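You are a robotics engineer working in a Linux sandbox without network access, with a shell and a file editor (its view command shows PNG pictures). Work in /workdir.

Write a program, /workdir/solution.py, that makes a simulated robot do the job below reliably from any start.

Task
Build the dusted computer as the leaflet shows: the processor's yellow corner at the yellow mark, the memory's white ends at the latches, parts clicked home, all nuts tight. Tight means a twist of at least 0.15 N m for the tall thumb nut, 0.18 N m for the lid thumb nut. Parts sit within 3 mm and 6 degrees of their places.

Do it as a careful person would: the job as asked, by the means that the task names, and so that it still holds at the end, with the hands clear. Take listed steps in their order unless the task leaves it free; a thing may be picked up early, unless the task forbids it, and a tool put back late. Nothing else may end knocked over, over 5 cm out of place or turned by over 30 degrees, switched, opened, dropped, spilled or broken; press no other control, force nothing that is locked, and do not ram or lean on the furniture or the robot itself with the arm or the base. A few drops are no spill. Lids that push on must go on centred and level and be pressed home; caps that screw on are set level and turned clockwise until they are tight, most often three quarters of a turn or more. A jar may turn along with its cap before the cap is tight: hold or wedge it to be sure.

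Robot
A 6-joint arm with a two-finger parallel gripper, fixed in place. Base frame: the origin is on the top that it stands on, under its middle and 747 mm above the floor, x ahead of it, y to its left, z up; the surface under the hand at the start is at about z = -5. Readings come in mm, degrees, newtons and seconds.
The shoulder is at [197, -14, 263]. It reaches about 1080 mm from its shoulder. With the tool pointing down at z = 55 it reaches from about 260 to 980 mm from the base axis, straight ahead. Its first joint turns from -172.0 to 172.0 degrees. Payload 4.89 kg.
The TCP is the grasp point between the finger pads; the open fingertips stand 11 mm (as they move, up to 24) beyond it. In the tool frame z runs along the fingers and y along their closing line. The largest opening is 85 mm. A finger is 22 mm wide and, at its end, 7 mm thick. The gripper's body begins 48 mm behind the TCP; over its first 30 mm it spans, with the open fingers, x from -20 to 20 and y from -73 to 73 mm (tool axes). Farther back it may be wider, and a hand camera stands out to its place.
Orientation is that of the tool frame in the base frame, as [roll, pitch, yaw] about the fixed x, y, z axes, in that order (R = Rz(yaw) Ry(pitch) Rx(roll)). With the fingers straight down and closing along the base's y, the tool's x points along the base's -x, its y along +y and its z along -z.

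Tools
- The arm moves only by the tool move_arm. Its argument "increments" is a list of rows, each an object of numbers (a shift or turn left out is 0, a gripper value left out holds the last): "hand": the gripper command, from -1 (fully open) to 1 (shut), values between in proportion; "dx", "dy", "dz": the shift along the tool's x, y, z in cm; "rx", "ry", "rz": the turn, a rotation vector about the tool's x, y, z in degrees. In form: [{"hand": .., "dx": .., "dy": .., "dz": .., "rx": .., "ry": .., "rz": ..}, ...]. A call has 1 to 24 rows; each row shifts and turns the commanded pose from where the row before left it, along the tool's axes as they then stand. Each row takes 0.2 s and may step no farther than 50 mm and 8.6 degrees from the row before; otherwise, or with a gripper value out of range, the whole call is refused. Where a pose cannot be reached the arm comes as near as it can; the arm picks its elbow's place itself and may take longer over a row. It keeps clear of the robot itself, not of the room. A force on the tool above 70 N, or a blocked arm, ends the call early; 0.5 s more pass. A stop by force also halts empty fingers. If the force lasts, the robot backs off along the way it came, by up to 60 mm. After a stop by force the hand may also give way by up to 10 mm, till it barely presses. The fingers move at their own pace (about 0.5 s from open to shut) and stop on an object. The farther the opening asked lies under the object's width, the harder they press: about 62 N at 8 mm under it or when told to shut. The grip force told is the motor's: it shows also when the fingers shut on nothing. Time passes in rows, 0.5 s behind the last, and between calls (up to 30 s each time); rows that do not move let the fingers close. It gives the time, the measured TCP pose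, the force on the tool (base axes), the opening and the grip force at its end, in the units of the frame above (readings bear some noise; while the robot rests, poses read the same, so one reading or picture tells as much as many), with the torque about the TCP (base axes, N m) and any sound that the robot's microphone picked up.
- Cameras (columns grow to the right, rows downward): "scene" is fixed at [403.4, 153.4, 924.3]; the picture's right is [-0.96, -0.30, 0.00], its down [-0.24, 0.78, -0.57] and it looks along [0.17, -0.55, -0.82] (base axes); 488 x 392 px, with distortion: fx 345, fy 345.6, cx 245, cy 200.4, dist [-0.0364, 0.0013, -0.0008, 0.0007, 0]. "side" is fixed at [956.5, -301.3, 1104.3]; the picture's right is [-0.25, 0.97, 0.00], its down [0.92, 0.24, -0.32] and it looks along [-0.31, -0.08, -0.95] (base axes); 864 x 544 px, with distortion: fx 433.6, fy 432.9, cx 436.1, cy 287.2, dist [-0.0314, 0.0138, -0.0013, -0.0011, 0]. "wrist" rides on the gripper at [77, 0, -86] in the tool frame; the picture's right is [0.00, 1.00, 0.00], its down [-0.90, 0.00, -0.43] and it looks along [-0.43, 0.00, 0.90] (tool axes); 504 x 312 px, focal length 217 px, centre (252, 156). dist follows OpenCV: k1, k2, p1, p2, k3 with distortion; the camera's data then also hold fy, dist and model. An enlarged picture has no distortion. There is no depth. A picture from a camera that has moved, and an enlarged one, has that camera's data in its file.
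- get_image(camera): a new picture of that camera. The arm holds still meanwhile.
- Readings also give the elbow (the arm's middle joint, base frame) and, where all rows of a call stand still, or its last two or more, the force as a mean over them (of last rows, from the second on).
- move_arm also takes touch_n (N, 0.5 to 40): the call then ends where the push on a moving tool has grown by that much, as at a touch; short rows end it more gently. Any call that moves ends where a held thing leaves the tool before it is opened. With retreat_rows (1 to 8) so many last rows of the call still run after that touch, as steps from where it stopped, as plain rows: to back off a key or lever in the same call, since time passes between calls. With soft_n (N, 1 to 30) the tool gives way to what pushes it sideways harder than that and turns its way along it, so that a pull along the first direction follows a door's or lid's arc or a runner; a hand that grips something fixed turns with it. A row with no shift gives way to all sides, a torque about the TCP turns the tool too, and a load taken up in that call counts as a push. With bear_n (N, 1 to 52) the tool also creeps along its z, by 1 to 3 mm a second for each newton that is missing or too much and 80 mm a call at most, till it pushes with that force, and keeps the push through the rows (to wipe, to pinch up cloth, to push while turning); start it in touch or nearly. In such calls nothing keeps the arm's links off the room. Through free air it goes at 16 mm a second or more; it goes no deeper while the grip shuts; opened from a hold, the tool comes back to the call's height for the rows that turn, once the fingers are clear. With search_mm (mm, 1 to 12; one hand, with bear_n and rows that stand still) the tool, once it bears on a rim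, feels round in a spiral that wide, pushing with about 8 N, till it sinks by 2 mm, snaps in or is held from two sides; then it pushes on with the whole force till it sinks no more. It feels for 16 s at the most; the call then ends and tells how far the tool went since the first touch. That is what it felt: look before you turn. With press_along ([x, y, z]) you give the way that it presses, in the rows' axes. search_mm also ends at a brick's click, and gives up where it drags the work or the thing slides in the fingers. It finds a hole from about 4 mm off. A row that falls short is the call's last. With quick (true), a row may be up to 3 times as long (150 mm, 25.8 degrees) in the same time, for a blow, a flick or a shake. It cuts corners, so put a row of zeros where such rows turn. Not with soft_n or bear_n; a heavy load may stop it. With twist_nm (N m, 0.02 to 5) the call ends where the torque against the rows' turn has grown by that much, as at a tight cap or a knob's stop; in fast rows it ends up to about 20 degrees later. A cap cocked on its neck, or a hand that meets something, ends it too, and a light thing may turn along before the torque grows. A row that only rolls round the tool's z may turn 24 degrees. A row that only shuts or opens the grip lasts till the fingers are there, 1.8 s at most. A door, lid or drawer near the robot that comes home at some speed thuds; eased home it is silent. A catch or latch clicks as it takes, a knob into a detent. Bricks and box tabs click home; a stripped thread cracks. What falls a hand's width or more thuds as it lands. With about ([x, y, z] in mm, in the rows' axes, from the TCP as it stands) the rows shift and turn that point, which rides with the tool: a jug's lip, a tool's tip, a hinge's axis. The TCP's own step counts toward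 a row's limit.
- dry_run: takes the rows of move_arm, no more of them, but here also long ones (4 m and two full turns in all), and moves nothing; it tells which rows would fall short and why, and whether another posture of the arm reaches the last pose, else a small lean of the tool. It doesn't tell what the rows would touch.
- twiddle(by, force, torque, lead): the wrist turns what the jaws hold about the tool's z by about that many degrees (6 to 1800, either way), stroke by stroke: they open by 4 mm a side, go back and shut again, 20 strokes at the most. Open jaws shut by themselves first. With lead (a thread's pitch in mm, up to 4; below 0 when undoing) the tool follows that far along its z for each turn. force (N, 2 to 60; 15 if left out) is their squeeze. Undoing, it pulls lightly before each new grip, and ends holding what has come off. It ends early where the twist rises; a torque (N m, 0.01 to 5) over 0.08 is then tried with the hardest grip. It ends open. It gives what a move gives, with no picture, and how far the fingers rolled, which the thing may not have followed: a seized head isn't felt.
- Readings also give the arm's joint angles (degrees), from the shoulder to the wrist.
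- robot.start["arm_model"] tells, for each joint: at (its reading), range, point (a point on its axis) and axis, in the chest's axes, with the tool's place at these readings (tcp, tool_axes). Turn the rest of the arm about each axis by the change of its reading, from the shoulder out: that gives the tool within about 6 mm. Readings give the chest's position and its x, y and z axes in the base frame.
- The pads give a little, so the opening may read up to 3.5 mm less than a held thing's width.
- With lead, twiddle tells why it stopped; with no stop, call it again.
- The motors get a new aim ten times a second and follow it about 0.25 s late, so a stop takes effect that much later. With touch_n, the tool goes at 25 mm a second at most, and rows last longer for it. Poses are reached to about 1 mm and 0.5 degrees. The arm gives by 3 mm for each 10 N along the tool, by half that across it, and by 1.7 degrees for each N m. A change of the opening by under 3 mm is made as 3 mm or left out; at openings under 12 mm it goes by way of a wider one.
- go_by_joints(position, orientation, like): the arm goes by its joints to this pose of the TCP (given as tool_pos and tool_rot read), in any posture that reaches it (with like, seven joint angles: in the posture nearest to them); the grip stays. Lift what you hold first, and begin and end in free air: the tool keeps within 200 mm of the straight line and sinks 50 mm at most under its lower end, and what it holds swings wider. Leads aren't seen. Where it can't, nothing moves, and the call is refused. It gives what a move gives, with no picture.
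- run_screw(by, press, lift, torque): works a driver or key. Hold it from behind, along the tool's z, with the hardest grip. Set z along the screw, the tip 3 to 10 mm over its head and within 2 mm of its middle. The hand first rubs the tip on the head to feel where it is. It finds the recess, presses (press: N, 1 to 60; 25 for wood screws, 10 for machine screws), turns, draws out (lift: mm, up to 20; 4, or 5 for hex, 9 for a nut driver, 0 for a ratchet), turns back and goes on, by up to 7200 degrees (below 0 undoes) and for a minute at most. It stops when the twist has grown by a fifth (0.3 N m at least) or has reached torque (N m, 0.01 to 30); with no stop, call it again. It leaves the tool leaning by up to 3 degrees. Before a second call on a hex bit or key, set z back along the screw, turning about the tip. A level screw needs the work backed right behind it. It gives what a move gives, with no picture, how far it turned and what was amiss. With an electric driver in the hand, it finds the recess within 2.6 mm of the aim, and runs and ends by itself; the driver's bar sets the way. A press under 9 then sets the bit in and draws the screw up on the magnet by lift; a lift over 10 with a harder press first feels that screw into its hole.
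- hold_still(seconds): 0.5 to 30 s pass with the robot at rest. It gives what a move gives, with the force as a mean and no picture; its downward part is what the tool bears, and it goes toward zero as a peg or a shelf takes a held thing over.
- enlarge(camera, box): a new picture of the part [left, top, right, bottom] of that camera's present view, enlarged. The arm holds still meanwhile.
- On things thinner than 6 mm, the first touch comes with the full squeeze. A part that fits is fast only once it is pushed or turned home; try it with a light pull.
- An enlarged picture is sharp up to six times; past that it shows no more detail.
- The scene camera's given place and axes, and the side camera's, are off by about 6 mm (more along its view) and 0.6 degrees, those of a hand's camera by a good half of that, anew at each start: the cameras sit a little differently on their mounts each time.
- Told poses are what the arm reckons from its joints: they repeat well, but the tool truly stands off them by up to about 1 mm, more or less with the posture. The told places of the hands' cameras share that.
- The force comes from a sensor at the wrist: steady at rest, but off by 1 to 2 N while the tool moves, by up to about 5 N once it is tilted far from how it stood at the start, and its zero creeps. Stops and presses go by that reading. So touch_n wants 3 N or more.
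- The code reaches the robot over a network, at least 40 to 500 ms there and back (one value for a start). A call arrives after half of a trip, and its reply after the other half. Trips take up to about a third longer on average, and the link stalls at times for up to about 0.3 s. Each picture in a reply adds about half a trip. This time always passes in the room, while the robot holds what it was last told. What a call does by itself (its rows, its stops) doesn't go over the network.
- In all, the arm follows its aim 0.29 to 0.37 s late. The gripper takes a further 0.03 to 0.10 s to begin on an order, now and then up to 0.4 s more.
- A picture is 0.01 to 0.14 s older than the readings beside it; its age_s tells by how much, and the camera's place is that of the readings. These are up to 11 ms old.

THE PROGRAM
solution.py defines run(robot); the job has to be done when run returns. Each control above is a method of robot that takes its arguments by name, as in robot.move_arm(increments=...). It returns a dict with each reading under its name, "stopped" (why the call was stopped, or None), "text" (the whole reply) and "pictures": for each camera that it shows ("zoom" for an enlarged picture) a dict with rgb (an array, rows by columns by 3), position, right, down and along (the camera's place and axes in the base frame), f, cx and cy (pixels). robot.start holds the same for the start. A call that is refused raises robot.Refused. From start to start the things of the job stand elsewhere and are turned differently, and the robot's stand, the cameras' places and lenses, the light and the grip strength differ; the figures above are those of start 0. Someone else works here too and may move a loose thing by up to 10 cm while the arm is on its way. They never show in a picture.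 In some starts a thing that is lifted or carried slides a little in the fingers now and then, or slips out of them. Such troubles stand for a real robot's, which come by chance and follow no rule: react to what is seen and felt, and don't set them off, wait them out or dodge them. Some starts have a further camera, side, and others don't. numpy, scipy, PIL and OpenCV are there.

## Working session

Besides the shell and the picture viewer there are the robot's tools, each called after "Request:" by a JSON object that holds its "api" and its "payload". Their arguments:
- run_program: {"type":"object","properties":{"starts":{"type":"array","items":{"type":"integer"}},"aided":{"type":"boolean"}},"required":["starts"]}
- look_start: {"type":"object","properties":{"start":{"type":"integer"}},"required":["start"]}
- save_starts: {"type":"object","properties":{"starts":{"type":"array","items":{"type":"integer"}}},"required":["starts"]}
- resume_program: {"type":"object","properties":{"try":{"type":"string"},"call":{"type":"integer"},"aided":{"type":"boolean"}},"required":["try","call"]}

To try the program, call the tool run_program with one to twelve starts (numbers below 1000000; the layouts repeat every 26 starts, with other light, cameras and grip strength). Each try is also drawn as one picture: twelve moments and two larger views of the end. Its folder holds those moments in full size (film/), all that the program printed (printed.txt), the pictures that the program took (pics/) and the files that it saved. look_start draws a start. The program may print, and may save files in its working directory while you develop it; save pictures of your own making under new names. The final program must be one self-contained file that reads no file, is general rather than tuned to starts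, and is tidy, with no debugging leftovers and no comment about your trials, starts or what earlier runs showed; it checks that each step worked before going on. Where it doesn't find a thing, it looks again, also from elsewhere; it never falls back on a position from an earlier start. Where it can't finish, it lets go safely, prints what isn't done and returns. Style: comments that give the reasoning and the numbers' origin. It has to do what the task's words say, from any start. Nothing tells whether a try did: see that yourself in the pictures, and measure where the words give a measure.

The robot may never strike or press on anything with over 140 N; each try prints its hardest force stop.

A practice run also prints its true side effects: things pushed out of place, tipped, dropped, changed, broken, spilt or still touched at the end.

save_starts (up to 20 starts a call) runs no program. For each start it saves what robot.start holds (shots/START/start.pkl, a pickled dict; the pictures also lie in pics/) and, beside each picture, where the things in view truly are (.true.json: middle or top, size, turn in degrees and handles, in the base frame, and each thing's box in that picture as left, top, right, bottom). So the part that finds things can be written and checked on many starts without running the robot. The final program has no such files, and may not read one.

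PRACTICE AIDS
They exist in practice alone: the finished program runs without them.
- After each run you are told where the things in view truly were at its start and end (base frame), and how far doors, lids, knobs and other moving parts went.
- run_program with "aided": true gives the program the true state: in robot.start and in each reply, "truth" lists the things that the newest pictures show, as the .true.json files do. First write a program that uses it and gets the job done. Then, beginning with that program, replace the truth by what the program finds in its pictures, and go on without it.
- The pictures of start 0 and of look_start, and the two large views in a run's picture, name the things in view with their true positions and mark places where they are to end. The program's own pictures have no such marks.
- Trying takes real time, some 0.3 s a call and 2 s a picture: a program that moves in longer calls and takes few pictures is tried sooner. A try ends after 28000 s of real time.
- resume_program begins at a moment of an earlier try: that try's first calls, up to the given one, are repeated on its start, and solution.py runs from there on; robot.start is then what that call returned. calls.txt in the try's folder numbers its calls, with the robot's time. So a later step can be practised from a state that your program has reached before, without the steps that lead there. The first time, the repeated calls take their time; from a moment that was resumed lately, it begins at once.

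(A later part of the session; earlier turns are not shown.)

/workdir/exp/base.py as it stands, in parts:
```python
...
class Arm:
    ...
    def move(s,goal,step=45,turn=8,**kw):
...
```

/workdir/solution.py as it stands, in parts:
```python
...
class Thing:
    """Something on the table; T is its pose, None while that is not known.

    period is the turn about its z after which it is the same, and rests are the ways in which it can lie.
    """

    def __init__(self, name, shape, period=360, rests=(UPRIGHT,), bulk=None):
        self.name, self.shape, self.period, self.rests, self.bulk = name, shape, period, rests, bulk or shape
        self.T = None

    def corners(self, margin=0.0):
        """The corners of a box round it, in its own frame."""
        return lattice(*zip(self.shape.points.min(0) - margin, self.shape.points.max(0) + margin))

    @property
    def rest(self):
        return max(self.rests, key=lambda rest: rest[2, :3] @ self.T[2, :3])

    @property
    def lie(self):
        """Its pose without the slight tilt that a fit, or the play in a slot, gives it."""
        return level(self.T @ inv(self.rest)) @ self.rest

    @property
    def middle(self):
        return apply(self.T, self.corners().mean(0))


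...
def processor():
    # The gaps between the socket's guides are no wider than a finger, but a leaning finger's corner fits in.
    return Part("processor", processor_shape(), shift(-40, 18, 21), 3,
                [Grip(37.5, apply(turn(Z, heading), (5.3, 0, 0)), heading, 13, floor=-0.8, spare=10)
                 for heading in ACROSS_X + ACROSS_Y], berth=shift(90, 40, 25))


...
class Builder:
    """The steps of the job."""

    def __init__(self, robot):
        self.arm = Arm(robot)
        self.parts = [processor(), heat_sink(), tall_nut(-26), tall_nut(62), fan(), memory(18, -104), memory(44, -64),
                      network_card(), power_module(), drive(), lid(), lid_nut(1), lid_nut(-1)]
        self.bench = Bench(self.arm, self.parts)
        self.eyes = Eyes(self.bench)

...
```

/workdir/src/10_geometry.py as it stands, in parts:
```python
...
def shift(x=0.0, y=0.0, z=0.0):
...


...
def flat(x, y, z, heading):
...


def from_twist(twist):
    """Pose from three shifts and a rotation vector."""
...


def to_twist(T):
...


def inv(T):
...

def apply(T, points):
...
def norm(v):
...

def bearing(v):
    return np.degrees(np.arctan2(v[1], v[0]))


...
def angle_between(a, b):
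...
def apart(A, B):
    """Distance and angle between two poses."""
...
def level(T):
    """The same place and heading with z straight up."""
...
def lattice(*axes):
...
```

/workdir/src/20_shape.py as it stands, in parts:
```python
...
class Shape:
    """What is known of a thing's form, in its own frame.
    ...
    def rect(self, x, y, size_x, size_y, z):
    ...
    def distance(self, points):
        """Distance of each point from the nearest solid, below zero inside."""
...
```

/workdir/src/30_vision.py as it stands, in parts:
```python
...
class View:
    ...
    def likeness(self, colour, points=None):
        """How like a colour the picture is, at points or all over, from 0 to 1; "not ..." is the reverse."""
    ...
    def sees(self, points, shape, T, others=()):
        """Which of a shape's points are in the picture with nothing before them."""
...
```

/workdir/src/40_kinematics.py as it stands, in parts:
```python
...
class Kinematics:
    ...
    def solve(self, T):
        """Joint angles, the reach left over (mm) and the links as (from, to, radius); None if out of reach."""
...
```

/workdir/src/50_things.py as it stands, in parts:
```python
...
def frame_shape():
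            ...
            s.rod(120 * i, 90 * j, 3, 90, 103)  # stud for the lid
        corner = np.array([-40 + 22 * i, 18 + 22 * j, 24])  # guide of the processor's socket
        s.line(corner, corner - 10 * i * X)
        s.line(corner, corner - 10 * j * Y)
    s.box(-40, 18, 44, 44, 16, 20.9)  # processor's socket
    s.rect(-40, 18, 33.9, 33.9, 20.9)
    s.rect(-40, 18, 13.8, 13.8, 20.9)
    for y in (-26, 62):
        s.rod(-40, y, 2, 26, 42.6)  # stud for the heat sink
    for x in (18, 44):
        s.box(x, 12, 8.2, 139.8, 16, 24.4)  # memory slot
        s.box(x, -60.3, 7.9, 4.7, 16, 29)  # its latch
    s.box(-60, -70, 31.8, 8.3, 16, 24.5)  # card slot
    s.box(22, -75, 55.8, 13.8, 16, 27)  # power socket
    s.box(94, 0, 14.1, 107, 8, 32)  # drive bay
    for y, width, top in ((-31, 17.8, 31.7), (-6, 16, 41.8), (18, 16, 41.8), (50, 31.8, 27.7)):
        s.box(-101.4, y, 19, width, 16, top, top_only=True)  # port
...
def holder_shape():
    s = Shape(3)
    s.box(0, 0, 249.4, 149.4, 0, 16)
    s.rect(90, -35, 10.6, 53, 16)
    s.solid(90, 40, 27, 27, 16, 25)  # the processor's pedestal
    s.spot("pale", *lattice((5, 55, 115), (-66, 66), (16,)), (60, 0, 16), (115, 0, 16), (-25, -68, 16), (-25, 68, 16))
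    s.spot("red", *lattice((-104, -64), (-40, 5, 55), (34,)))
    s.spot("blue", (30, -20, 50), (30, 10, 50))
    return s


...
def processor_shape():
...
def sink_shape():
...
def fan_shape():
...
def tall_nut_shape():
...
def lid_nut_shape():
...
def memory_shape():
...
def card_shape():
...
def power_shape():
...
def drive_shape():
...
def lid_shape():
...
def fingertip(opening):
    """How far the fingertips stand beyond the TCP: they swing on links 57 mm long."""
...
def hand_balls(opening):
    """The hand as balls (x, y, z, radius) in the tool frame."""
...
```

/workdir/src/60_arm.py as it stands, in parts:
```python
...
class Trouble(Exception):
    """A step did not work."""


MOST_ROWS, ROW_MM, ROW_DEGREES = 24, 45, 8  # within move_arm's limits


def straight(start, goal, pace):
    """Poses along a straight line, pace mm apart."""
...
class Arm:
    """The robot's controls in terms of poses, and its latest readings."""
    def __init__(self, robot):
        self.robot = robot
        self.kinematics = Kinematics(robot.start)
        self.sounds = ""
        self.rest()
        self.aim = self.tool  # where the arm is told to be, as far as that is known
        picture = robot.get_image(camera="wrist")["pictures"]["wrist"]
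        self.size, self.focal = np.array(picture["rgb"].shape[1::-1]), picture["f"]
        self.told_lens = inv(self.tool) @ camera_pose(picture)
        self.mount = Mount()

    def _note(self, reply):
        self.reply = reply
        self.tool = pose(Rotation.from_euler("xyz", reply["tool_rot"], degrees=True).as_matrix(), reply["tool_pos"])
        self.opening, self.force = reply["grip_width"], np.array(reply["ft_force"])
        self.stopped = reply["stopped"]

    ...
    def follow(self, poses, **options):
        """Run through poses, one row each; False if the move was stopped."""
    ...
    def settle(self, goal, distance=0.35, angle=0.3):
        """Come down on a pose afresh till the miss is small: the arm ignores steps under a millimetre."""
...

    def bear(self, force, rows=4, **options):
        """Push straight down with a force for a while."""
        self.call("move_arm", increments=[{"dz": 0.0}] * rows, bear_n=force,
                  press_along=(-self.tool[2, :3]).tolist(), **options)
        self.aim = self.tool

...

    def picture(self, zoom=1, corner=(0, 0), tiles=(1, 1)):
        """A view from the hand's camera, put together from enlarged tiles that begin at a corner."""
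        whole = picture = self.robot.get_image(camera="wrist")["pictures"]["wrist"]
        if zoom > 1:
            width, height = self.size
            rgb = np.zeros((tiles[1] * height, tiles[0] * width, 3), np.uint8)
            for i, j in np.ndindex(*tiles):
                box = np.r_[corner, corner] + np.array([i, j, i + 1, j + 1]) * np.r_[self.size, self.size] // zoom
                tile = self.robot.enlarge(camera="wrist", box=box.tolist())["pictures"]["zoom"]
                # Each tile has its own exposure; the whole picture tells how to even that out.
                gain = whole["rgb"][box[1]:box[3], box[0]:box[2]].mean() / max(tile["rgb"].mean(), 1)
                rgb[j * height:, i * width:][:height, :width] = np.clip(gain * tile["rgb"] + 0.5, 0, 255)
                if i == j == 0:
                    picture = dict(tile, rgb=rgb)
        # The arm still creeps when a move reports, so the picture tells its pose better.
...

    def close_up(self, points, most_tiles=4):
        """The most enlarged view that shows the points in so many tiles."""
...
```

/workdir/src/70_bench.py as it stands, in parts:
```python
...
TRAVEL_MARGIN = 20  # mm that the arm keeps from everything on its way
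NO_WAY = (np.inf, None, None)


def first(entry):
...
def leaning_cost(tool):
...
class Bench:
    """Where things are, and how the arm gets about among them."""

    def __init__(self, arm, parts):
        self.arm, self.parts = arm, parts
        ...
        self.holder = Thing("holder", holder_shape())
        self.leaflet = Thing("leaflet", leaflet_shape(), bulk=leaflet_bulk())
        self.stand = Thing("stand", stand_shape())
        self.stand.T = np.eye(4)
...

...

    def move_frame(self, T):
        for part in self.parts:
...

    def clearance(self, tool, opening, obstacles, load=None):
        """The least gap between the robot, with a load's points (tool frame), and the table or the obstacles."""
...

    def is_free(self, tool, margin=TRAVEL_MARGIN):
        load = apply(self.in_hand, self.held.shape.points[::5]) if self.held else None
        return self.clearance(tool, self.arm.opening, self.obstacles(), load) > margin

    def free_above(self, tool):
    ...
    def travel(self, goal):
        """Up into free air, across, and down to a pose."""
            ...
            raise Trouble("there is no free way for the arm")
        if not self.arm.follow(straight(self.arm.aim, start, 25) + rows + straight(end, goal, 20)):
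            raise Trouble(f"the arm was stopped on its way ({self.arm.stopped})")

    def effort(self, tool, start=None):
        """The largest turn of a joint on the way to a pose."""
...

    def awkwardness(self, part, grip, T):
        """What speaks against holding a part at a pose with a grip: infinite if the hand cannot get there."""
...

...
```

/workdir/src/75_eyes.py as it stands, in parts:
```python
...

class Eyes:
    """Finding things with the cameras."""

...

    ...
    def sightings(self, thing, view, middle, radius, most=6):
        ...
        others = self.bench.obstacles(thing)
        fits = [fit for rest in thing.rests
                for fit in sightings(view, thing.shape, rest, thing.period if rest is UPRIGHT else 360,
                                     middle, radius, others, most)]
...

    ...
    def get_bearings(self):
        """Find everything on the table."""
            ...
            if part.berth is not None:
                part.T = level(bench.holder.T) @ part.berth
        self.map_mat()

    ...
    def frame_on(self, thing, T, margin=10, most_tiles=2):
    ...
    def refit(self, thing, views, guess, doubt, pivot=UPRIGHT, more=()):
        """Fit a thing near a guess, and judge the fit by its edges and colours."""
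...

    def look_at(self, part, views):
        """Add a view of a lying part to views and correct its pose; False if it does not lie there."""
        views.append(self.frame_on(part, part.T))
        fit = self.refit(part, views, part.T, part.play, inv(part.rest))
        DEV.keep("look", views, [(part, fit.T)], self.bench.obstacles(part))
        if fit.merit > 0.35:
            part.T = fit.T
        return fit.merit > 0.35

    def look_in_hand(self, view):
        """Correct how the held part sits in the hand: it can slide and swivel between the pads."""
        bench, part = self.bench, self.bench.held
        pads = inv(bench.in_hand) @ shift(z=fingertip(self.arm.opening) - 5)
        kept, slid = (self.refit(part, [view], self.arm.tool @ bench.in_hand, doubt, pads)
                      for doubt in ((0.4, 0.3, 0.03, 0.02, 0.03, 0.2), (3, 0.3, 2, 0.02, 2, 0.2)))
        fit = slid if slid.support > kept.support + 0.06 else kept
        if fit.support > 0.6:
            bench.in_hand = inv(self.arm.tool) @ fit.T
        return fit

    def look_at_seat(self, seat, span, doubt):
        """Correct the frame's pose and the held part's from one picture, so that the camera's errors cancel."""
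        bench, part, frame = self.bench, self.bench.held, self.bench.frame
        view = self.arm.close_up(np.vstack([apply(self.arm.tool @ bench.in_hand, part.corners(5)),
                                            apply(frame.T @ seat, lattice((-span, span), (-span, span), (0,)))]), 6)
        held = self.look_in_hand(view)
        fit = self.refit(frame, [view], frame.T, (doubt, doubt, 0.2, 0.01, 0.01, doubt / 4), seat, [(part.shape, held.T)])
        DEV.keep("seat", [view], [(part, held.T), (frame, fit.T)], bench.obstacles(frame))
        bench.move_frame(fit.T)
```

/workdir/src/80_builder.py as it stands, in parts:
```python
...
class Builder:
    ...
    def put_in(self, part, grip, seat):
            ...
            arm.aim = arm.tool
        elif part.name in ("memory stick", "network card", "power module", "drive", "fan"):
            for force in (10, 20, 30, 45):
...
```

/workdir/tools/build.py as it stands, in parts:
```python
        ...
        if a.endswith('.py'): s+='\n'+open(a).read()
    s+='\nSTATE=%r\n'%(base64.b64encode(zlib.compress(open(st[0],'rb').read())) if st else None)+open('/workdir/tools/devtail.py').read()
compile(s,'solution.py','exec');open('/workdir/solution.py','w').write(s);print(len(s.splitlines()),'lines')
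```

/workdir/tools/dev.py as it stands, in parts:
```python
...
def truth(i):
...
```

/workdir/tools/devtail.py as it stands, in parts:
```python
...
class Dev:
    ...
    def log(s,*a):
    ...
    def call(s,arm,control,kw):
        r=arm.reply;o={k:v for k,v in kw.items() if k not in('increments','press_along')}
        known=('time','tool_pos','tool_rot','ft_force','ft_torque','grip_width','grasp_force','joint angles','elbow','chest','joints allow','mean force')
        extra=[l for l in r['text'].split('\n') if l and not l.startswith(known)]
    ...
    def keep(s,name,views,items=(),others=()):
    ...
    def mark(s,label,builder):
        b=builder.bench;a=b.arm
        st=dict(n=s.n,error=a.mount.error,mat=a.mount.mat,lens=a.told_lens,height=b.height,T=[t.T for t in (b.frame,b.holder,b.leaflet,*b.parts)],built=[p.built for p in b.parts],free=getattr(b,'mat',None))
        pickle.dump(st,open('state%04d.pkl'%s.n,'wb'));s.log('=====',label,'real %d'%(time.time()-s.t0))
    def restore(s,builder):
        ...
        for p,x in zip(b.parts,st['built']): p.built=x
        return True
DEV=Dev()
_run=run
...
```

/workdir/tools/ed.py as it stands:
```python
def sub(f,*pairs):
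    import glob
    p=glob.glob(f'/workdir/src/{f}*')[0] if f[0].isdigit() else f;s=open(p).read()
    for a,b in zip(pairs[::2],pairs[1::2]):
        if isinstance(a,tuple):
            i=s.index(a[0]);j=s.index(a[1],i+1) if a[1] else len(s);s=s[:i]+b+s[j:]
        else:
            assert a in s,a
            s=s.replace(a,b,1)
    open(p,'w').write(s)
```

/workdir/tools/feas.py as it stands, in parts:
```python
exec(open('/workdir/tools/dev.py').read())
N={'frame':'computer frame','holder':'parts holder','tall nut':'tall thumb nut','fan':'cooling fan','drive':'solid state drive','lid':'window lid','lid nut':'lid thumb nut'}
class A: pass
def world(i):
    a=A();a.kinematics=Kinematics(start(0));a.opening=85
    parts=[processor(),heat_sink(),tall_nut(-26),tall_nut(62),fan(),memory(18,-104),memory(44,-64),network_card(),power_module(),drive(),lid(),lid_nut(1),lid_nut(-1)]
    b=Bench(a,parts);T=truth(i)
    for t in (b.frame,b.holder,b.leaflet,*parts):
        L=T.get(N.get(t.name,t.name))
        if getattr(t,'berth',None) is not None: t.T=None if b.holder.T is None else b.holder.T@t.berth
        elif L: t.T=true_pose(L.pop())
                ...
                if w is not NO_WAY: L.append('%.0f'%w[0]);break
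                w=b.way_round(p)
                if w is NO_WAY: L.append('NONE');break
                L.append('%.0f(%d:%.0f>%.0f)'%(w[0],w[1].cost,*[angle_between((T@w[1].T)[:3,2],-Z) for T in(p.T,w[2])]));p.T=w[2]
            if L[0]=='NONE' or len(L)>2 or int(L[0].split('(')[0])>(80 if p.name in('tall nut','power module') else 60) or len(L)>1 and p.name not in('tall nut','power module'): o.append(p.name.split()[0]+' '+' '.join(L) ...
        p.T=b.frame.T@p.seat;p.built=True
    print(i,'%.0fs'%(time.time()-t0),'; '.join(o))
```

```bash
cd /workdir && cp -r src src_ctx2 && cat > src/55_kit.py <<'E'
# ------------------------------------------------------------------- grips

OPEN = 85  # the jaws' widest opening
HALF_PAD = 11  # half the width of a finger
MOST_LEAN = 72  # of the tool; beyond it the wrist comes too near the table


class Grip:
    """A way to hold a part. T is the tool's pose in the part's frame.

    The jaws come with spare mm of room. If they come askew, they turn the part straight as they shut.
    """

    def __init__(self, fingertips, width, spare=12, cost=0, askew=0):
        self.T = fingertips @ shift(z=-fingertip(width))
        self.coming = turn(Z, askew) @ self.T
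        self.width, self.opening, self.cost = width, min(width + spare + abs(askew), OPEN), cost + 5 * abs(askew)


def top_grips(width, point, headings, leans=(0,), depth=0, floor=1.8, **more):
    """Grips on an upright part: the fingertips reach depth beyond a point, but stay above floor.

    A heading is the camera's side, and a lean tips the fingers that way.
    """
    grips = []
    for heading, lean in itertools.product(headings, leans):
        tips = turn(Z, heading) @ shift(*point) @ turn(X, 180) @ turn(Y, lean) @ shift(z=depth)
        tips[2, 3] = max(tips[2, 3], floor + HALF_PAD * abs(tips[2, 0]))
        grips.append(Grip(tips, width, **more))
    return grips


ACROSS_X, ACROSS_Y, ALL_ROUND = (90, 270), (0, 180), range(0, 360, 20)
# Beyond 926 mm from its first joint, and close to it, the arm only gets there with the tool leaning.
FORWARD = (0, *range(10, 71, 5))
LEANS = (*FORWARD, *range(-10, -51, -5))


class Pinch:
    """Two opposite faces of a part. They are those across the y of a box with a pose T and a size."""

    def __init__(self, T, size):
        self.T, self.size = T, np.array(size, float)

    def grips(self, shape, grounds, askews):
        """Grips that keep the fingers above some grounds.

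        A ground is a row that, times a point of the part, gives the point's height above that ground.
        """
        grounds, width = np.array(grounds) @ self.T, self.size[1]
        face = self.size * lattice(np.arange(-0.475, 0.5, 0.05), (0,), np.arange(-0.475, 0.5, 0.05))
        whole = self.size[0] * self.size[2]
        for tool in (turn(Y, angle) for angle in range(0, 360, 5)):
            side, way = tool[:3, 0], tool[:3, 2]
            if max(angle_between(way, -ground[:3]) for ground in grounds) > MOST_LEAN:
                continue
            tips = self.size * lattice(np.linspace(-0.5, 0.5, 7), (0,), np.linspace(-0.5, 0.5, 7))
            for *up, offset in grounds:
                lowest = tips @ up + offset - HALF_PAD * abs(side @ up) - (width / 2 + 7) * abs(up[1])
                tips += np.outer(np.maximum(-lowest, 0), (up[0], 0, up[2])) / (1 - up[1] ** 2)
            offsets = face - tips[:, None]
            area = whole * ((abs(offsets @ side) < HALF_PAD) & (abs(offsets @ way + 15) < 15)).mean(1)
            # A grip is the better the more the pads cover, up to 150 square mm, and the nearer it is to the middle.
            costs = 30 * np.maximum(1 - area / min(150, 0.7 * whole), 0) + norm(tips - 4 * way) / 4
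            costs[area < 6] = np.inf
            while costs.min() < 40 and (costs < np.inf).sum() > len(costs) / 8:
                tip, cost = tips[costs.argmin()], costs.min()
                costs[norm(tips - tip) < max(8, self.size[::2].max() / 4)] = np.inf
                for flip in (0, 180):
                    grips = [Grip(self.T @ shift(*tip) @ tool @ turn(Z, flip), width, 11, cost, askew)
                             for askew in askews]
                    balls = hand_balls(width)
                    if (shape.distance(apply(grips[0].T, balls[:, :3])) > balls[:, 3] - 0.6).all():
                        yield from grips


def box_pinches(middle, size, axes):
    orders = [np.roll([0, 1, 2], 1 - "xyz".index(axis)) for axis in axes]
    return [Pinch(pose(np.eye(3)[:, order], middle), np.array(size)[order]) for order in orders]


def round_pinches(width, foot, top):
    return [Pinch(flat(0, 0, (foot + top) / 2, heading), (0.4 * width, width, top - foot))
            for heading in range(0, 180, 30)]


# --------------------------------------------------------------------- kit

# How far a thing may be from where it is thought to be: along and about its x, y and z.
ON_THE_MAT = (4, 4, 1.5, 0.03, 0.03, 5)  # or beside it, 2 mm lower
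ON_THE_PEDESTAL = (3, 3, 0.3, 0.03, 0.03, 4)
LEANING_IN_X, LEANING_IN_Y = (0.4, 1.5, 0.1, 0.02, 3, 0.5), (1.5, 0.4, 0.1, 3, 0.02, 0.5)  # in the holder's slots
ANY_TURN = 1  # the period of a round thing
UPRIGHT = np.eye(4)


class Thing:
    """Something on the table; T is its pose, None while that is not known.

    period is the turn about its z after which it is the same. It can rest upright or with one of its
    own directions ups upward; rests are the poses that it then has on a level plane.
    """

    def __init__(self, name, shape, period=360, ups=(), usual=0, bulk=None):
        self.name, self.shape, self.period, self.bulk = name, shape, period, bulk or shape
        self.rests = [UPRIGHT]
        for up in ups:
            tipped = turn(X, 180) if up[2] == -1 else turn(unit(np.cross(up, Z)), angle_between(up, Z))
            middle = apply(tipped, self.corners().mean(0))
            self.rests.append(shift(*-middle[:2], -apply(tipped, shape.points)[:, 2].min()) @ tipped)
        self.usual = self.rests[usual]
        self.T = None
        self.on = None  # the thing that carries it

    def corners(self, margin=0.0):
        """The corners of a box round it, in its own frame."""
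        return lattice(*zip(self.shape.points.min(0) - margin, self.shape.points.max(0) + margin))

    def rank(self, T):
        """The number of the rest that is nearest to a pose."""
        return int(np.argmax([rest[2, :3] @ T[2, :3] for rest in self.rests]))

    @property
    def rest(self):
        return self.rests[self.rank(self.T)]

    @property
    def lies_level(self):
        return angle_between(self.rest[2, :3], self.T[2, :3]) < 5

    @property
    def lie(self):
        """Its pose without the slight tilt that a fit, or the play in a slot, gives it."""
        return level(self.T @ inv(self.rest)) @ self.rest if self.lies_level else self.T

    @property
    def middle(self):
        return apply(self.T, self.corners().mean(0))


class Seat:
    """Where a part goes: T is its pose in a base. It begins to go in at depth above that, and
    meets resistance at catch above it at the most."""

    def __init__(self, base, T, depth, catch=0.0):
        self.base, self.T, self.depth, self.catch = base, T, depth, catch

    def turned(self, angle):
        return Seat(self.base, self.T @ turn(Z, angle), self.depth, self.catch)

    @property
    def pose(self):
        return self.T if self.base is None else self.base.T @ self.T


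class Part(Thing):
    """A thing to build in, which it is by one of its grips.

    If it lies so that none of these can be had, it is taken by one of its pinches and put down in a better
    place or rest. berth is its seat in the holder, and play how exactly it sits there. pitch is a nut's.
    """

    def __init__(self, name, shape, seat, grips, pinches, berth=None, play=None, snaps=False, pitch=0, **more):
        super().__init__(name, shape, **more)
        self.seat, self.grips, self.pinches = seat, grips, pinches
        self.berth, self.play, self.snaps, self.pitch = berth, play, snaps, pitch
        self.built = False

    def fetching_grips(self, T, rest, depth):
        """Grips for taking it from a pose and putting it down in a rest, depth deep in a slot."""
        heights = apply(T, self.shape.points)[:, 2]
        floor = min(1.8, 0.15 * np.ptp(heights))
        grounds = [T[2] - (0, 0, 0, heights.min() + floor), rest[2] - (0, 0, 0, depth + floor)]
        askews = (0, -7, 7, -14, 14, -21, 21) if T[2, 2] > 0.99 and self.period != ANY_TURN else (0,)
        return [grip for pinch in self.pinches for grip in pinch.grips(self.shape, grounds, askews)]


def kit(frame, holder):
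    """The parts in the order of the leaflet. Their rests are listed from the handiest to the least handy."""
    def in_frame(x, y, z, depth, catch=0.0):
        return Seat(frame, shift(x, y, z), depth, catch)

    def in_holder(x, heading=0):
        return Seat(holder, flat(x, 0, 3, heading), 13)

    sides = (X, -X, Y, -Y, -Z)
    # The gaps between the socket's guides are no wider than a finger, but a leaning finger's corner fits in.
    processor = Part("processor", processor_shape(), in_frame(-40, 18, 21, 3),
                     top_grips(37.5, (5.3, 0, 0), ACROSS_X + ACROSS_Y, (13,), floor=-0.8, spare=10),
                     box_pinches((0, 0, 0.9), (37.5, 37.5, 1.8), "xy"),
                     Seat(holder, shift(90, 40, 25), 0), ON_THE_PEDESTAL, ups=sides)
    sink = Part("heat sink", sink_shape(), in_frame(-40, 18, 25.6, 17),
                top_grips(51.8, (0, 0, 17), ACROSS_X, FORWARD, depth=6),
                box_pinches((0, 0, 14), (51.8, 52, 20), "xy"), period=180, ups=(X, -X, -Z))
    tall_nuts = [Part("tall nut", tall_nut_shape(), in_frame(-40, y, 28.5, 14.1, 4.5),
                      top_grips(24.9, (0, 0, 27.5), ALL_ROUND), round_pinches(24.9, 26, 37) + round_pinches(14, 0, 14),
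                      pitch=0.7, period=ANY_TURN, ups=((0.978, 0, 0.208), -Z), usual=1)  # on the rims of head and foot
                 for y in (-26, 62)]
    fan = Part("fan", fan_shape(), Seat(sink, shift(z=24.1), 5, 5),
               top_grips(49.9, (0, 0, 7), ACROSS_X + ACROSS_Y, FORWARD, depth=4),
               box_pinches((0, 0, 7), (49.9, 49.9, 13.8), "xy"), snaps=True, period=90, ups=sides)
    sticks = [Part("memory stick", memory_shape(), in_frame(x, 12, 18, 11, 7.5),
                   top_grips(7.1, (0, 0, 20), ACROSS_X, spare=7),
                   box_pinches((0, 0, 22), (7.1, 133, 24), "x") + box_pinches((0, 0, 17), (4, 120, 34), "z"),
                   in_holder(berth), LEANING_IN_X, snaps=True, ups=(Y, -Y, X, -X, -Z))
              for x, berth in ((18, -104), (44, -64))]
    card = Part("network card", card_shape(), in_frame(-60, -70, 18, 6.5, 7.5), top_grips(4.9, (0, 0, 32), ACROSS_Y),
                box_pinches((0, 0, 29), (69.5, 4.9, 42), "xy") + box_pinches((0, 0, 25), (25, 3, 49.7), "z"),
                in_holder(30, -90), LEANING_IN_Y, snaps=True, ups=sides)
    power = Part("power module", power_shape(), in_frame(22, -75, 18, 9, 9.5),
                 top_grips(48, (0, 0, 21), ACROSS_X, spare=8),
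                 box_pinches((0, 0, 24), (48, 10, 24), "xy") + box_pinches((0, 0, 18), (48, 8.4, 35.9), "z"),
                 snaps=True, period=180, ups=(Y, -Y, X, -X, -Z), usual=1)
    drive = Part("drive", drive_shape(), in_frame(94, 0, 12, 20, 2), top_grips(7, (0, 0, 50), ACROSS_X),
                 box_pinches((0, 0, 35), (7, 99.8, 69.9), "xz"),
                 in_holder(-20), LEANING_IN_X, snaps=True, period=180, ups=(Y, -Y, X, -X, -Z))
    handle = dict(point=(0, 0, 18), leans=LEANS, floor=6.5)
    lid = Part("lid", lid_shape(), in_frame(0, 0, 90, 14),
               [grip for askew in (0, -6, 6)
                for grip in top_grips(16, headings=ACROSS_Y, depth=8, spare=16, cost=15 * abs(askew), askew=askew, **handle)]
               + top_grips(79, headings=ACROSS_X, cost=60, **handle),
               box_pinches((0, 0, 17), (79, 16, 21), "xy"), period=180)
    lid_nuts = [Part("lid nut", lid_nut_shape(), in_frame(120 * side, 90 * side, 94, 10, 3.3),
                     top_grips(28, (0, 0, 4.5), ALL_ROUND), round_pinches(28, 4.2, 15),
                     pitch=1.0, period=ANY_TURN, ups=(X, -Z)) for side in (1, -1)]
    return [processor, sink, *tall_nuts, fan, *sticks, card, power, drive, lid, *lid_nuts]
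E
python3 - <<'E'
exec(open('tools/ed.py').read())
sub('10','def bearing(v):','def unit(v):\n    return v / norm(v)[..., None]\n\n\ndef bearing(v):')
sub('70',('    def __init__(self, arm, parts):','        self.leaflet ='),'''    def __init__(self, arm):
        self.arm = arm
        self.frame = Thing("frame", frame_shape())
        self.holder = Thing("holder", holder_shape())
        self.parts = kit(self.frame, self.holder)
''',
('    def move_frame','    def clearance'),'''    def move(self, thing, T):
        """Note a new pose for a thing, and for all that it carries."""
        for part in self.parts:
            if part.on is thing:
                self.move(part, T @ inv(thing.T) @ part.T)
        thing.T = T

''','points[::5]','points[::3]',
('    def awkwardness',None),'''    def awkwardness(self, part, tool, opening):
        """What speaks against having the hand at a part with a tool pose: infinite if it cannot get there."""
        obstacles, worst = self.obstacles(part), 0
        for rise in (0, 20, 60):
            gap = self.clearance(shift(z=rise) @ tool, opening, obstacles)
            if gap < -1:
                return np.inf
            joints, spare, _ = self.arm.kinematics.solve(shift(z=rise) @ tool)
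            worst = max(worst, 2 * max(0, 8 - gap) + max(0, 20 - spare) + max(0, abs(joints[6]) - 150) / 2)
        return worst + leaning_cost(tool)

    def picks(self, part, choice, T, rest=UPRIGHT):
        """A few different grips for taking a part from a pose to a rest, as (cost, grip), best first."""
        picks = []
        for grip in sorted(choice, key=lambda grip: grip.cost + leaning_cost(T @ grip.T) + leaning_cost(rest @ grip.T)):
            if len(picks) < 16 and all(apart(grip.coming, other.coming)[1] > 4 for _, other in picks):
                cost = grip.cost + self.awkwardness(part, T @ grip.coming, grip.opening)
                if cost < np.inf:
                    picks.append((cost, grip))
        return sorted(picks, key=lambda pick: pick[0] + leaning_cost(rest @ pick[1].T))[:6]

    def ways(self, part, T, picks, seats):
        """All (cost, grip, seat) for taking a part from a pose to one of some seats."""
        ways = [(cost + self.awkwardness(part, seat.pose @ grip.T, grip.opening)
                 + self.effort(seat.pose @ grip.T, T @ grip.coming) / 20, grip, seat)
                for (cost, grip), seat in itertools.product(picks, seats)]
        return [way for way in ways if way[0] < np.inf]

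    def direct_way(self, part, T):
        """The best way to build a part in from a pose, or NO_WAY."""
        if T[2, 2] < 0.8:
            return NO_WAY
        seats = [part.seat.turned(angle) for angle in range(0, 360, max(part.period, 30))]
        return min(self.ways(part, T, self.picks(part, part.grips, T), seats), key=first, default=NO_WAY)

    def room(self, part, points):
        """How far each point is from other things and from the mat's rim."""
        return np.min([[cv2.pointPolygonTest(self.mat, point[:2].tolist(), True) for point in points],
                       *(shape.distance(apply(inv(T), points)) for shape, T in self.obstacles(part))], axis=0)

    def free_spots(self, part, near):
        """Places on the mat in easy reach, roomy ones near a point first."""
        spots = lattice(*[np.arange(-600, 600, 20)] * 2, (0,)) + (*self.frame.T[:2, 3], self.height)
        spots = spots[abs(norm(spots[:, :2] - self.arm.kinematics.root[:2]) - 620) < 280]
        room, chosen = self.room(part, spots), []
        for k in np.argsort(norm(spots - near) / 15 - np.minimum(room, 75)):
            if room[k] > 25 and len(chosen) < 12 and all(norm(spots[k] - spot) > 50 for spot in chosen):
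                chosen.append(spots[k])
        return chosen

    def stands(self, part, rest):
        """The seats in the holder for a part that would not stand in a rest by itself, else none."""
        if part.berth is not None and rest is UPRIGHT:
            return [part.berth, part.berth.turned(180)]
        size = np.ptp(apply(rest, part.shape.points), axis=0)
        if size[:2].min() < 5:
            return [Seat(self.holder, SPARE_SLOT @ turn(Z, 90 * size.argmin() + angle) @ rest, 13) for angle in (0, 180)]
        return []

    def ways_down(self, part, T, picks, rest):
        """Ways to put a part down in a rest, roughly the best first."""
        if self.stands(part, rest):
            yield from sorted(self.ways(part, T, picks, self.stands(part, rest)), key=first)
        elif picks:
            spots = self.free_spots(part, T[:3, 3])
            for some in (spots[:2], spots[2:6], spots[6:]):
                poses = [flat(*spot, heading) @ rest for spot in some for heading in range(0, 360, 30)]
                seats = [Seat(None, P, 0) for P in poses if self.room(part, apply(P, part.shape.points[::9])).min() > 8]
                yield from sorted(self.ways(part, T, picks, seats), key=first)

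    def way_round(self, part, T, may_shift=True):
        """The best way to put a part down in a handier rest, or else a handier place, or NO_WAY."""
        for rest in part.rests[:part.rank(T) + may_shift]:
            depth = max((seat.depth for seat in self.stands(part, rest)), default=0)
            picks, tried = self.picks(part, part.fetching_grips(T, rest, depth), T, rest), set()
            for cost, grip, seat in self.ways_down(part, T, picks, rest):
                if seat not in tried and len(tried) < 40:
                    tried.add(seat)
                    if (self.direct_way(part, seat.pose) is not NO_WAY
                            or self.way_round(part, seat.pose, False) is not NO_WAY):
                        return cost, grip, seat
        return NO_WAY
''','NO_WAY = (np.inf, None, None)\n','NO_WAY = (np.inf, None, None)\nSPARE_SLOT = shift(90, -35, 3)  # in the holder\n')
sub('50','''    s.rect(90, -35, 10.6, 53, 16)
''','''    for slot in ((-104, 0, 8.5, 134.7), (-64, 0, 8.5, 134.7), (-20, 0, 8.4, 101.5), (30, 0, 6.5, 71.5),
                 (90, -35, 10.6, 53)):
        s.rect(*slot, 16)
''')
sub('tools/feas.py',('    parts=[processor','    for t in (b.frame'),'    b=Bench(a);parts=b.parts;T=truth(i)\n','b.holder.T@t.berth','t.berth.pose','b.way_round(p)','b.way_round(p,p.lie)','in(p.T,w[2])]));p.T=w[2]','in(p.T,w[2].pose)]));p.T=w[2].pose','p.T=b.frame.T@p.seat','p.T=p.seat.pose','(80 if','(120 if')
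E
python3 tools/feas.py
```

```text
0 4s lid 62
1 3s lid 146
2 5s heat 24(4:20>20) 4; lid 116
3 4s heat 12(0:15>15) 2
4 4s lid 66
5 4s 
6 4s power 38(5:15>15) 95(16:40>50) 9
7 5s heat 130(40:45>45) 3; lid 70
8 3s 
9 3s 
10 4s lid 5(0:5>5) 13
11 4s heat 22(0:20>20) 3
12 3s 
13 6s heat 9(0:15>15) 3; power 18(0:5>5) 97(16:35>55) 10
14 4s heat 42(4:30>30) 2; lid 73
15 4s heat 43(4:25>25) 1
16 3s 
17 5s heat 50(4:30>30) 4; lid 30(3:25>25) 11
18 3s 
19 3s 
20 4s 
21 4s 
22 4s 
23 4s heat 62
24 3s 
25 4s fan 130(52:40>40) 7
```

```bash
cd /workdir && python3 - <<'E'
exec(open('tools/ed.py').read())
sub('60','''    """A step did not work."""
''','''    """A step did not work."""


class Slip(Trouble):
    """The held thing has left the jaws."""
''','''MOST_ROWS, ROW_MM, ROW_DEGREES = 24, 45, 8  # within move_arm's limits
''','''MOST_ROWS, ROW_MM, ROW_DEGREES = 24, 45, 8  # within move_arm's limits
GIVE = np.array([0.15, 0.15, 0.28])  # mm by which the arm yields to each newton, sideways and upward
''','''        self.sounds = ""
''','''        self.held_width = 0.0
''',
('        self.stopped = reply["stopped"]','    def rest(self)'),'''        self.stopped, self.twist = reply["stopped"], reply["ft_torque"][2]
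        self.snapped = any(line.startswith("heard") and ("snap" in line or "click" in line)
                           for line in reply["text"].splitlines())

    def call(self, control, **arguments):
        try:
            self._note(getattr(self.robot, control)(**arguments))
        except self.robot.Refused as refusal:
            raise Trouble(f"a move was refused ({refusal})") from None
        DEV.call(self, control, arguments)
        if self.opening < self.held_width - 3:  # a nut is 2 mm narrower across its flats
            self.held_width, self.aim = 0.0, self.tool
            raise Slip("it slipped out of the fingers")

''',
('    def bear(','    def picture('),'''    def bear(self, force, **options):
        """Push straight down with a force for a while, yielding to the side load that the arm's bending makes."""
        step = self.tool[:3, :3].T @ (GIVE * self.force * (0.1, 0.1, 0))
        rows = [dict(zip(("dx", "dy", "dz"), step.tolist()))] * (not options) + [{"dz": 0.0}] * 4
        self.call("move_arm", increments=rows, bear_n=force, press_along=(-self.tool[2, :3]).tolist(), **options)
        self.aim = self.tool

    def ease(self):
        """Take the push off, or the bent arm would spring on when the jaws open."""
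        for _ in range(4):
            if norm(self.force) > 4.5:
                self.line(shift(*GIVE * self.force) @ self.aim, 3)
                self.aim = self.tool

    def roll(self, step, count, **options):
        """Turn the tool about its own axis, clockwise as seen from above."""
        self.call("move_arm", increments=[{"rz": float(step)}] * count, **options)
        self.aim = self.tool

    def jaws(self, opening):
        self.held_width = 0.0
        if abs(opening - self.opening) > 1:
            self.call("move_arm", increments=[{"hand": float(np.clip(1 - 2 * opening / OPEN, -1, 1))}])

    def grip(self, width):
        """Shut the jaws on something of a width; False if they find something else."""
        self.jaws(0)
        if -3.5 < self.opening - width < 1.5:
            self.held_width = self.opening
        return self.held_width > 0

''')
sub('70','''        if not self.arm.follow(straight(self.arm.aim, start, 25) + rows + straight(end, goal, 20)):
''','''        if not (self.arm.follow(straight(self.arm.aim, start, 25) + rows) and self.arm.line(goal, 10, touch_n=6)):
''','and self.arm.line(goal, 10, touch_n=6)):','\n                and self.arm.follow(straight(end, goal, 10), touch_n=6)):',') + rows) \n',') + rows)\n')
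sub('75','fits = [fit for rest in thing.rests\n','fits = [fit for rest in (thing.usual,)\n',
'''                part.T = level(bench.holder.T) @ part.berth
''','''                part.T, part.on = part.berth.pose, bench.holder
''',
('    def look_at(self',None),'''    def look_at(self, part, views):
        """Add a view of a lying part to views and correct its pose."""
        bench, holder = self.bench, self.bench.holder
        if part.on is holder and not views:
            fit = self.refit(holder, [self.arm.picture()], holder.T, (4, 4, 0.3, 0.02, 0.02, 2))
            if fit.support < 0.6:
                raise Astray(holder)
            bench.move(holder, fit.T)
        views.append(self.frame_on(part, part.T))
        if part.on is holder and part.rest is UPRIGHT:
            doubt = part.play
        else:
            doubt = ON_THE_MAT if part.lies_level else (2, 2, 1, 2, 2, 2)
        fit = self.refit(part, views, part.T, doubt, inv(part.rest))
        DEV.keep("look", views, [(part, fit.T)], self.bench.obstacles(part))
        if fit.support < 0.6 or fit.merit < 0.3:
            raise Astray(part)
        part.T = fit.T

    def look_in_hand(self, view):
        """Correct how the held part sits in the hand: it can slide and swivel between the pads.

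        One picture tells little of depth, so a slide is believed only if it fits clearly better.
        """
        bench, part = self.bench, self.bench.held
        pads = inv(bench.in_hand) @ shift(z=fingertip(self.arm.opening) - 5)
        kept, slid = (self.refit(part, [view], self.arm.tool @ bench.in_hand, doubt, pads)
                      for doubt in ((0.4, 0.3, 0.03, 0.02, 0.03, 0.2), (3, 0.3, 3, 0.02, 3, 0.2)))
        fit = slid if slid.support > kept.support + 0.06 else kept
        if fit.support < 0.5:
            raise Trouble("it does not sit in the fingers as it should")
        bench.in_hand = inv(self.arm.tool) @ fit.T

    def look_at_seat(self, seat, span, doubt):
        """Correct the held part's pose and its seat's from one picture, so that the camera's errors cancel."""
        bench, part, base = self.bench, self.bench.held, seat.base
        around = seat.pose[:3, 3] + lattice((-span, span), (-span, span), (0,))
        view = self.arm.close_up(np.vstack([apply(self.arm.tool @ bench.in_hand, part.corners(5)), around]), 6)
        DEV.keep("seat", [view], [(part, self.arm.tool @ bench.in_hand)])
        self.look_in_hand(view)
        held = (part.shape, self.arm.tool @ bench.in_hand)
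        if base is None:
            spots = seat.pose[:3, 3] + lattice(*[np.arange(-20, 21, 4)] * 2, (0,))
            spots = spots[view.sees(spots, Shape(1), UPRIGHT, [held, *bench.obstacles()])]
            if (view.likeness("mat", spots) < 0.1).sum() > 15:
                raise Astray()
            return
        fit = self.refit(base, [view], base.T, (doubt, doubt, 0.2, 0.01, 0.01, doubt / 4), shift(*seat.T[:3, 3]), [held])
        DEV.keep("seat", [view], [(part, held[1]), (base, fit.T)], bench.obstacles(base))
        if fit.support > 0.6:
            bench.move(base, fit.T)
        elif fit.count > 60 and doubt > 1:
            raise Astray(base)

    def is_seated(self, part, seat):
        """Whether a picture shows a part in its seat, the right way round, within half of what is allowed."""
        views = [self.frame_on(part, seat.pose, 15, 4)]
        seated, free = (self.refit(part, views, seat.pose, doubt)
                        for doubt in ((0.7, 0.7, 0.2, 0.2, 0.2, 1), (3, 3, 3, 4, 4, 3)))
        DEV.keep("built", views, [(part, seated.T), (part, free.T)])
        miss = to_twist(inv(seat.pose) @ free.T) * (1, 1, 1, 1, 1, part.period != ANY_TURN)
        if free.support > seated.support + 0.06 and (norm(miss[:3]) > 1.5 or norm(miss[3:]) > 3):
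            return False
        part.T = seated.T
        return seated.support > 0.55 and seated.merit > 0.15
''','''class Eyes:''','''class Astray(Trouble):
    """A thing is not where it was thought to be; with no thing named, it is not known which."""

    def __init__(self, thing=None):
        super().__init__(f"the {thing.name} was not where it had been" if thing else "something was in the way")
        self.thing = thing


class Eyes:''')
sub('tools/devtail.py',"built=[p.built for p in b.parts]","built=[p.built for p in b.parts],on=[p.on and p.on.name for p in b.parts]",
"        return True\n","""        N={t.name:t for t in (b.frame,b.holder,b.parts[1])}
        for k,p in enumerate(b.parts): p.on=N.get(st['on'][k]) if 'on' in st else p.seat.base if p.built else b.holder if p.berth else None
        return True
""")
E
cat > src/80_builder.py <<'E'
# ----------------------------------------------------------------- builder

MOST_MOVES = 10  # how often a part may be taken up before the job is given up
# Two and a half times the twist asked for, since a reading is off by up to 0.15 N m,
# and half of what the fingers can bring to bear.
TIGHT = 0.45
STROKE_STEP = 20  # degrees of a row that turns a nut


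class Builder:
    """The steps of the job."""

    def __init__(self, robot):
        self.arm = Arm(robot)
        self.bench = Bench(self.arm)
        self.eyes = Eyes(self.bench)
        self.grip = None  # the grip last taken

    def grasp(self, part, grip):
        arm, bench, views = self.arm, self.bench, []

        def goal(rise):
            return shift(z=rise) @ part.lie @ grip.coming

        bench.travel(bench.free_above(goal(70)))
        arm.jaws(OPEN)
        self.eyes.look_at(part, views)
        arm.jaws(grip.opening)
        above = max(22, 8 + apply(part.T, part.shape.points)[:, 2].max() - apply(goal(0), fingertip(grip.width) * Z)[2])
        if not arm.line(goal(above), 10, touch_n=6):
            raise Astray()
        self.eyes.look_at(part, views)
        arm.settle(goal(above), 0.5)
        if not arm.line(goal(0), 4, touch_n=5) and apart(arm.tool, goal(0))[0] > 2:
            raise Astray()
        arm.settle(goal(0), 0.6, 1)
        DEV.keep("before", [self.arm.picture()], [(part, part.T)])
        if not arm.grip(grip.width):
            raise Astray(part)
        # The jaws bring the part to their middle and square to their pads; the rest of their miss stays.
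        miss = to_twist(inv(arm.tool) @ goal(0)) * (1, 0, 1, 0, 1, 0)
        bench.held, bench.in_hand, self.grip = part, from_twist(miss) @ inv(grip.T), grip
        if not arm.rise(25, 5, touch_n=8):
            self.let_go()
            raise Astray(part)
        part.on = None

    def let_go(self):
        arm, bench = self.arm, self.bench
        arm.ease()
        bench.held.T, bench.held = arm.tool @ bench.in_hand, None
        arm.jaws(self.grip.opening)

    def withdraw(self):
        """Rise from a part and open the jaws wide, out of the camera's way."""
        if not self.arm.rise(50, 8, touch_n=5):
            raise Trouble("the fingers caught on something")
        self.arm.jaws(OPEN)

    def height(self, seat):
        """How far the held part is above a seat."""
        return (self.arm.tool @ self.bench.in_hand - seat.pose)[2, 3]

    def lower(self, seat, snaps=False):
        """Bring the held part down into a seat. Where it sticks, lift it, look again and try a little aside."""
        arm, bench = self.arm, self.bench

        def goal(rise, aside=0.0):
            tool = seat.pose @ inv(bench.in_hand)
            return shift(*(rise * Z + aside * unit(np.cross(tool[:3, 1], Z)))) @ tool

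        bench.travel(bench.free_above(goal(seat.depth + 30)))
        self.eyes.look_at_seat(seat, 90, 2)
        # The grip fixes the part across the pads, so it is along them that it may be off.
        for attempt, aside in enumerate((0, 0, 0.7, -0.7, 1.4, -1.4)):
            if not arm.line(goal(seat.depth + 5), 5, touch_n=8 if attempt else 4):
                raise Astray()
            if seat.base is not None:
                self.eyes.look_at_seat(seat, 45, 0.5)
                arm.settle(goal(seat.depth + 3, aside), angle=min(0.3, 30 / bench.held.shape.extent))
            arm.line(goal(-4, aside), 1, touch_n=3.5)
            allowed = seat.catch + 1.8 + 0.3 * attempt
            if self.height(seat) > allowed and attempt and seat.base is bench.frame:
                arm.bear(8, search_mm=3)
            DEV.log("height", attempt, self.height(seat))
            if self.height(seat) < allowed and (not snaps or self.press(seat, attempt > 1)):
                return
            arm.ease()
            if seat.base is None:
                raise Astray()
        raise Trouble("it does not go into its place")

    def press(self, seat, insist):
        """Press the held part, by steps up to the 45 N that a fit may take and a little more, till it snaps home.

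        False if it stands on something and does not sink at all.
        """
        start = self.height(seat)
        for force in (15, 25, 35, 45, 52):
            self.arm.bear(force)
            if self.arm.snapped:
                self.arm.bear(force)
                self.bench.held.clicked = True
                return True
            if force > 20 and start - self.height(seat) < 0.7 and not insist:
                break
        return start - self.height(seat) > 2.5 or self.height(seat) < 2

    def press_with_fingertips(self, part, seat):
        """Press home a part that slid in the fingers instead."""
        arm, top = self.arm, part.shape.points[:, 2].max()
        tool = shift(*apply(seat.pose, (0, 0, top + fingertip(0)))) @ pose((seat.pose @ part.grips[0].T)[:3, :3])
        tool = min((tool, tool @ turn(Z, 180)), key=self.bench.effort)
        self.bench.travel(shift(z=50) @ tool)
        arm.jaws(0)
        arm.line(shift(z=-2) @ tool, 3, touch_n=4)
        for force in (25, 40, 52):
            if not part.clicked:
                arm.bear(force)
                part.clicked = arm.snapped
        arm.ease()
        self.withdraw()

    def stroke(self, nut):
        """The tool pose at a nut from which the hand can turn farthest, and by how many steps."""
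        bench, grip, runs = self.bench, nut.grips[0], [[]]
        tools = [nut.seat.pose @ turn(Z, angle) @ grip.T for angle in range(0, 360, STROKE_STEP)]
        rolls = [(solution[0][6], tool) for tool in tools if (solution := self.arm.kinematics.solve(tool))]
        for roll, tool in sorted(rolls, key=first):
            if abs(roll) < 168 and bench.clearance(tool, grip.opening, bench.obstacles(nut)) > -1:
                runs[-1].append(tool)
            else:
                runs.append([])
        run = max(runs, key=len)
        if len(run) < 5:
            raise Trouble("there is no room to turn it")
        return run[0], len(run) - 1

    def screw(self, nut, turns=None):
        """Turn a nut down stroke by stroke, by so many turns, or else till it is tight."""
        arm, grip = self.arm, nut.grips[0]
        start, steps = self.stroke(nut)
        left = 360 * (nut.seat.catch / nut.pitch + 3 if turns is None else turns)
        arm.jaws(grip.opening)
        if apart(arm.tool, start)[0] > 8:
            self.bench.travel(start)
        while left > STROKE_STEP:
            back = arm.kinematics.solve(start)[0][6] - arm.reply["joint angles"][6]
            if abs(back) > 10:
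                count = int(abs(back) / 23) + 1
                arm.roll(back / count, count, twist_nm=0.3)
            arm.line(start)
            arm.settle(start, 0.6, 0.6)
            zero, begin = arm.twist, arm.reply["joint angles"][6]
            if not arm.grip(grip.width):
                raise Astray(nut)
            end = begin + min(steps * STROKE_STEP, left)
            # Fast while it runs freely, then by small steps with a reading after each.
            arm.roll(STROKE_STEP, int((end - begin) / STROKE_STEP), bear_n=3, twist_nm=0.3)
            DEV.log("twist", arm.twist - zero, arm.reply["joint angles"][6] - begin)
            while arm.twist - zero < TIGHT and arm.reply["joint angles"][6] < end - 10:
                arm.roll(5, 2)
                DEV.log("twist", arm.twist - zero)
            tight, left = arm.twist - zero >= TIGHT, left - (end - begin)
            arm.jaws(grip.opening)
            if tight:
                return
        if turns is None:
            raise Trouble("it does not get tight")

    def put_in(self, part, seat):
        self.lower(seat, part.snaps)
        above = self.height(seat)
        self.let_go()
        mate = next((other for other in self.bench.parts if other.name == part.name and other.built), None)
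        # The first nut of a pair is left half a millimetre short, or it would cock what it holds.
        if part.pitch:
            self.screw(part, None if mate else (min(above, seat.catch) - 0.8) / part.pitch)
        self.withdraw()
        if part.snaps and not part.clicked:
            self.press_with_fingertips(part, seat)
        if not (part.clicked if part.snaps else self.eyes.is_seated(part, seat)):
            raise Astray(part)
        if part.snaps:
            part.T = seat.pose
        part.built, part.on = True, seat.base
        if part.pitch and mate:
            for nut in (mate, part):
                self.screw(nut)
                self.withdraw()

    def set_down(self, part, seat):
        self.lower(seat)
        self.let_go()
        part.T, part.on = part.lie, seat.base
        self.withdraw()

    def advance(self, part):
        """Build a part in, or else bring it one step nearer to that."""
        bench = self.bench
        way = bench.direct_way(part, part.lie)
        finish = self.set_down if way is NO_WAY else self.put_in
        cost, grip, seat = bench.way_round(part, part.lie) if way is NO_WAY else way
        if grip is None:
            raise Trouble("the hand cannot get at it")
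        DEV.log("way", finish.__name__, cost, grip.T, seat.T)
        self.grasp(part, grip)
        finish(part, seat)

    def work(self):
        DEV.restore(self) or self.eyes.get_bearings()
        for part in self.bench.parts:
            while not part.built:
                DEV.mark(part.name, self)
                self.advance(part)


def run(robot):
    Builder(robot).work()
E
sed -i 's/        self.built = False/        self.built = self.clicked = False/' src/55_kit.py; python3 tools/build.py
```

```text
1881 lines
```

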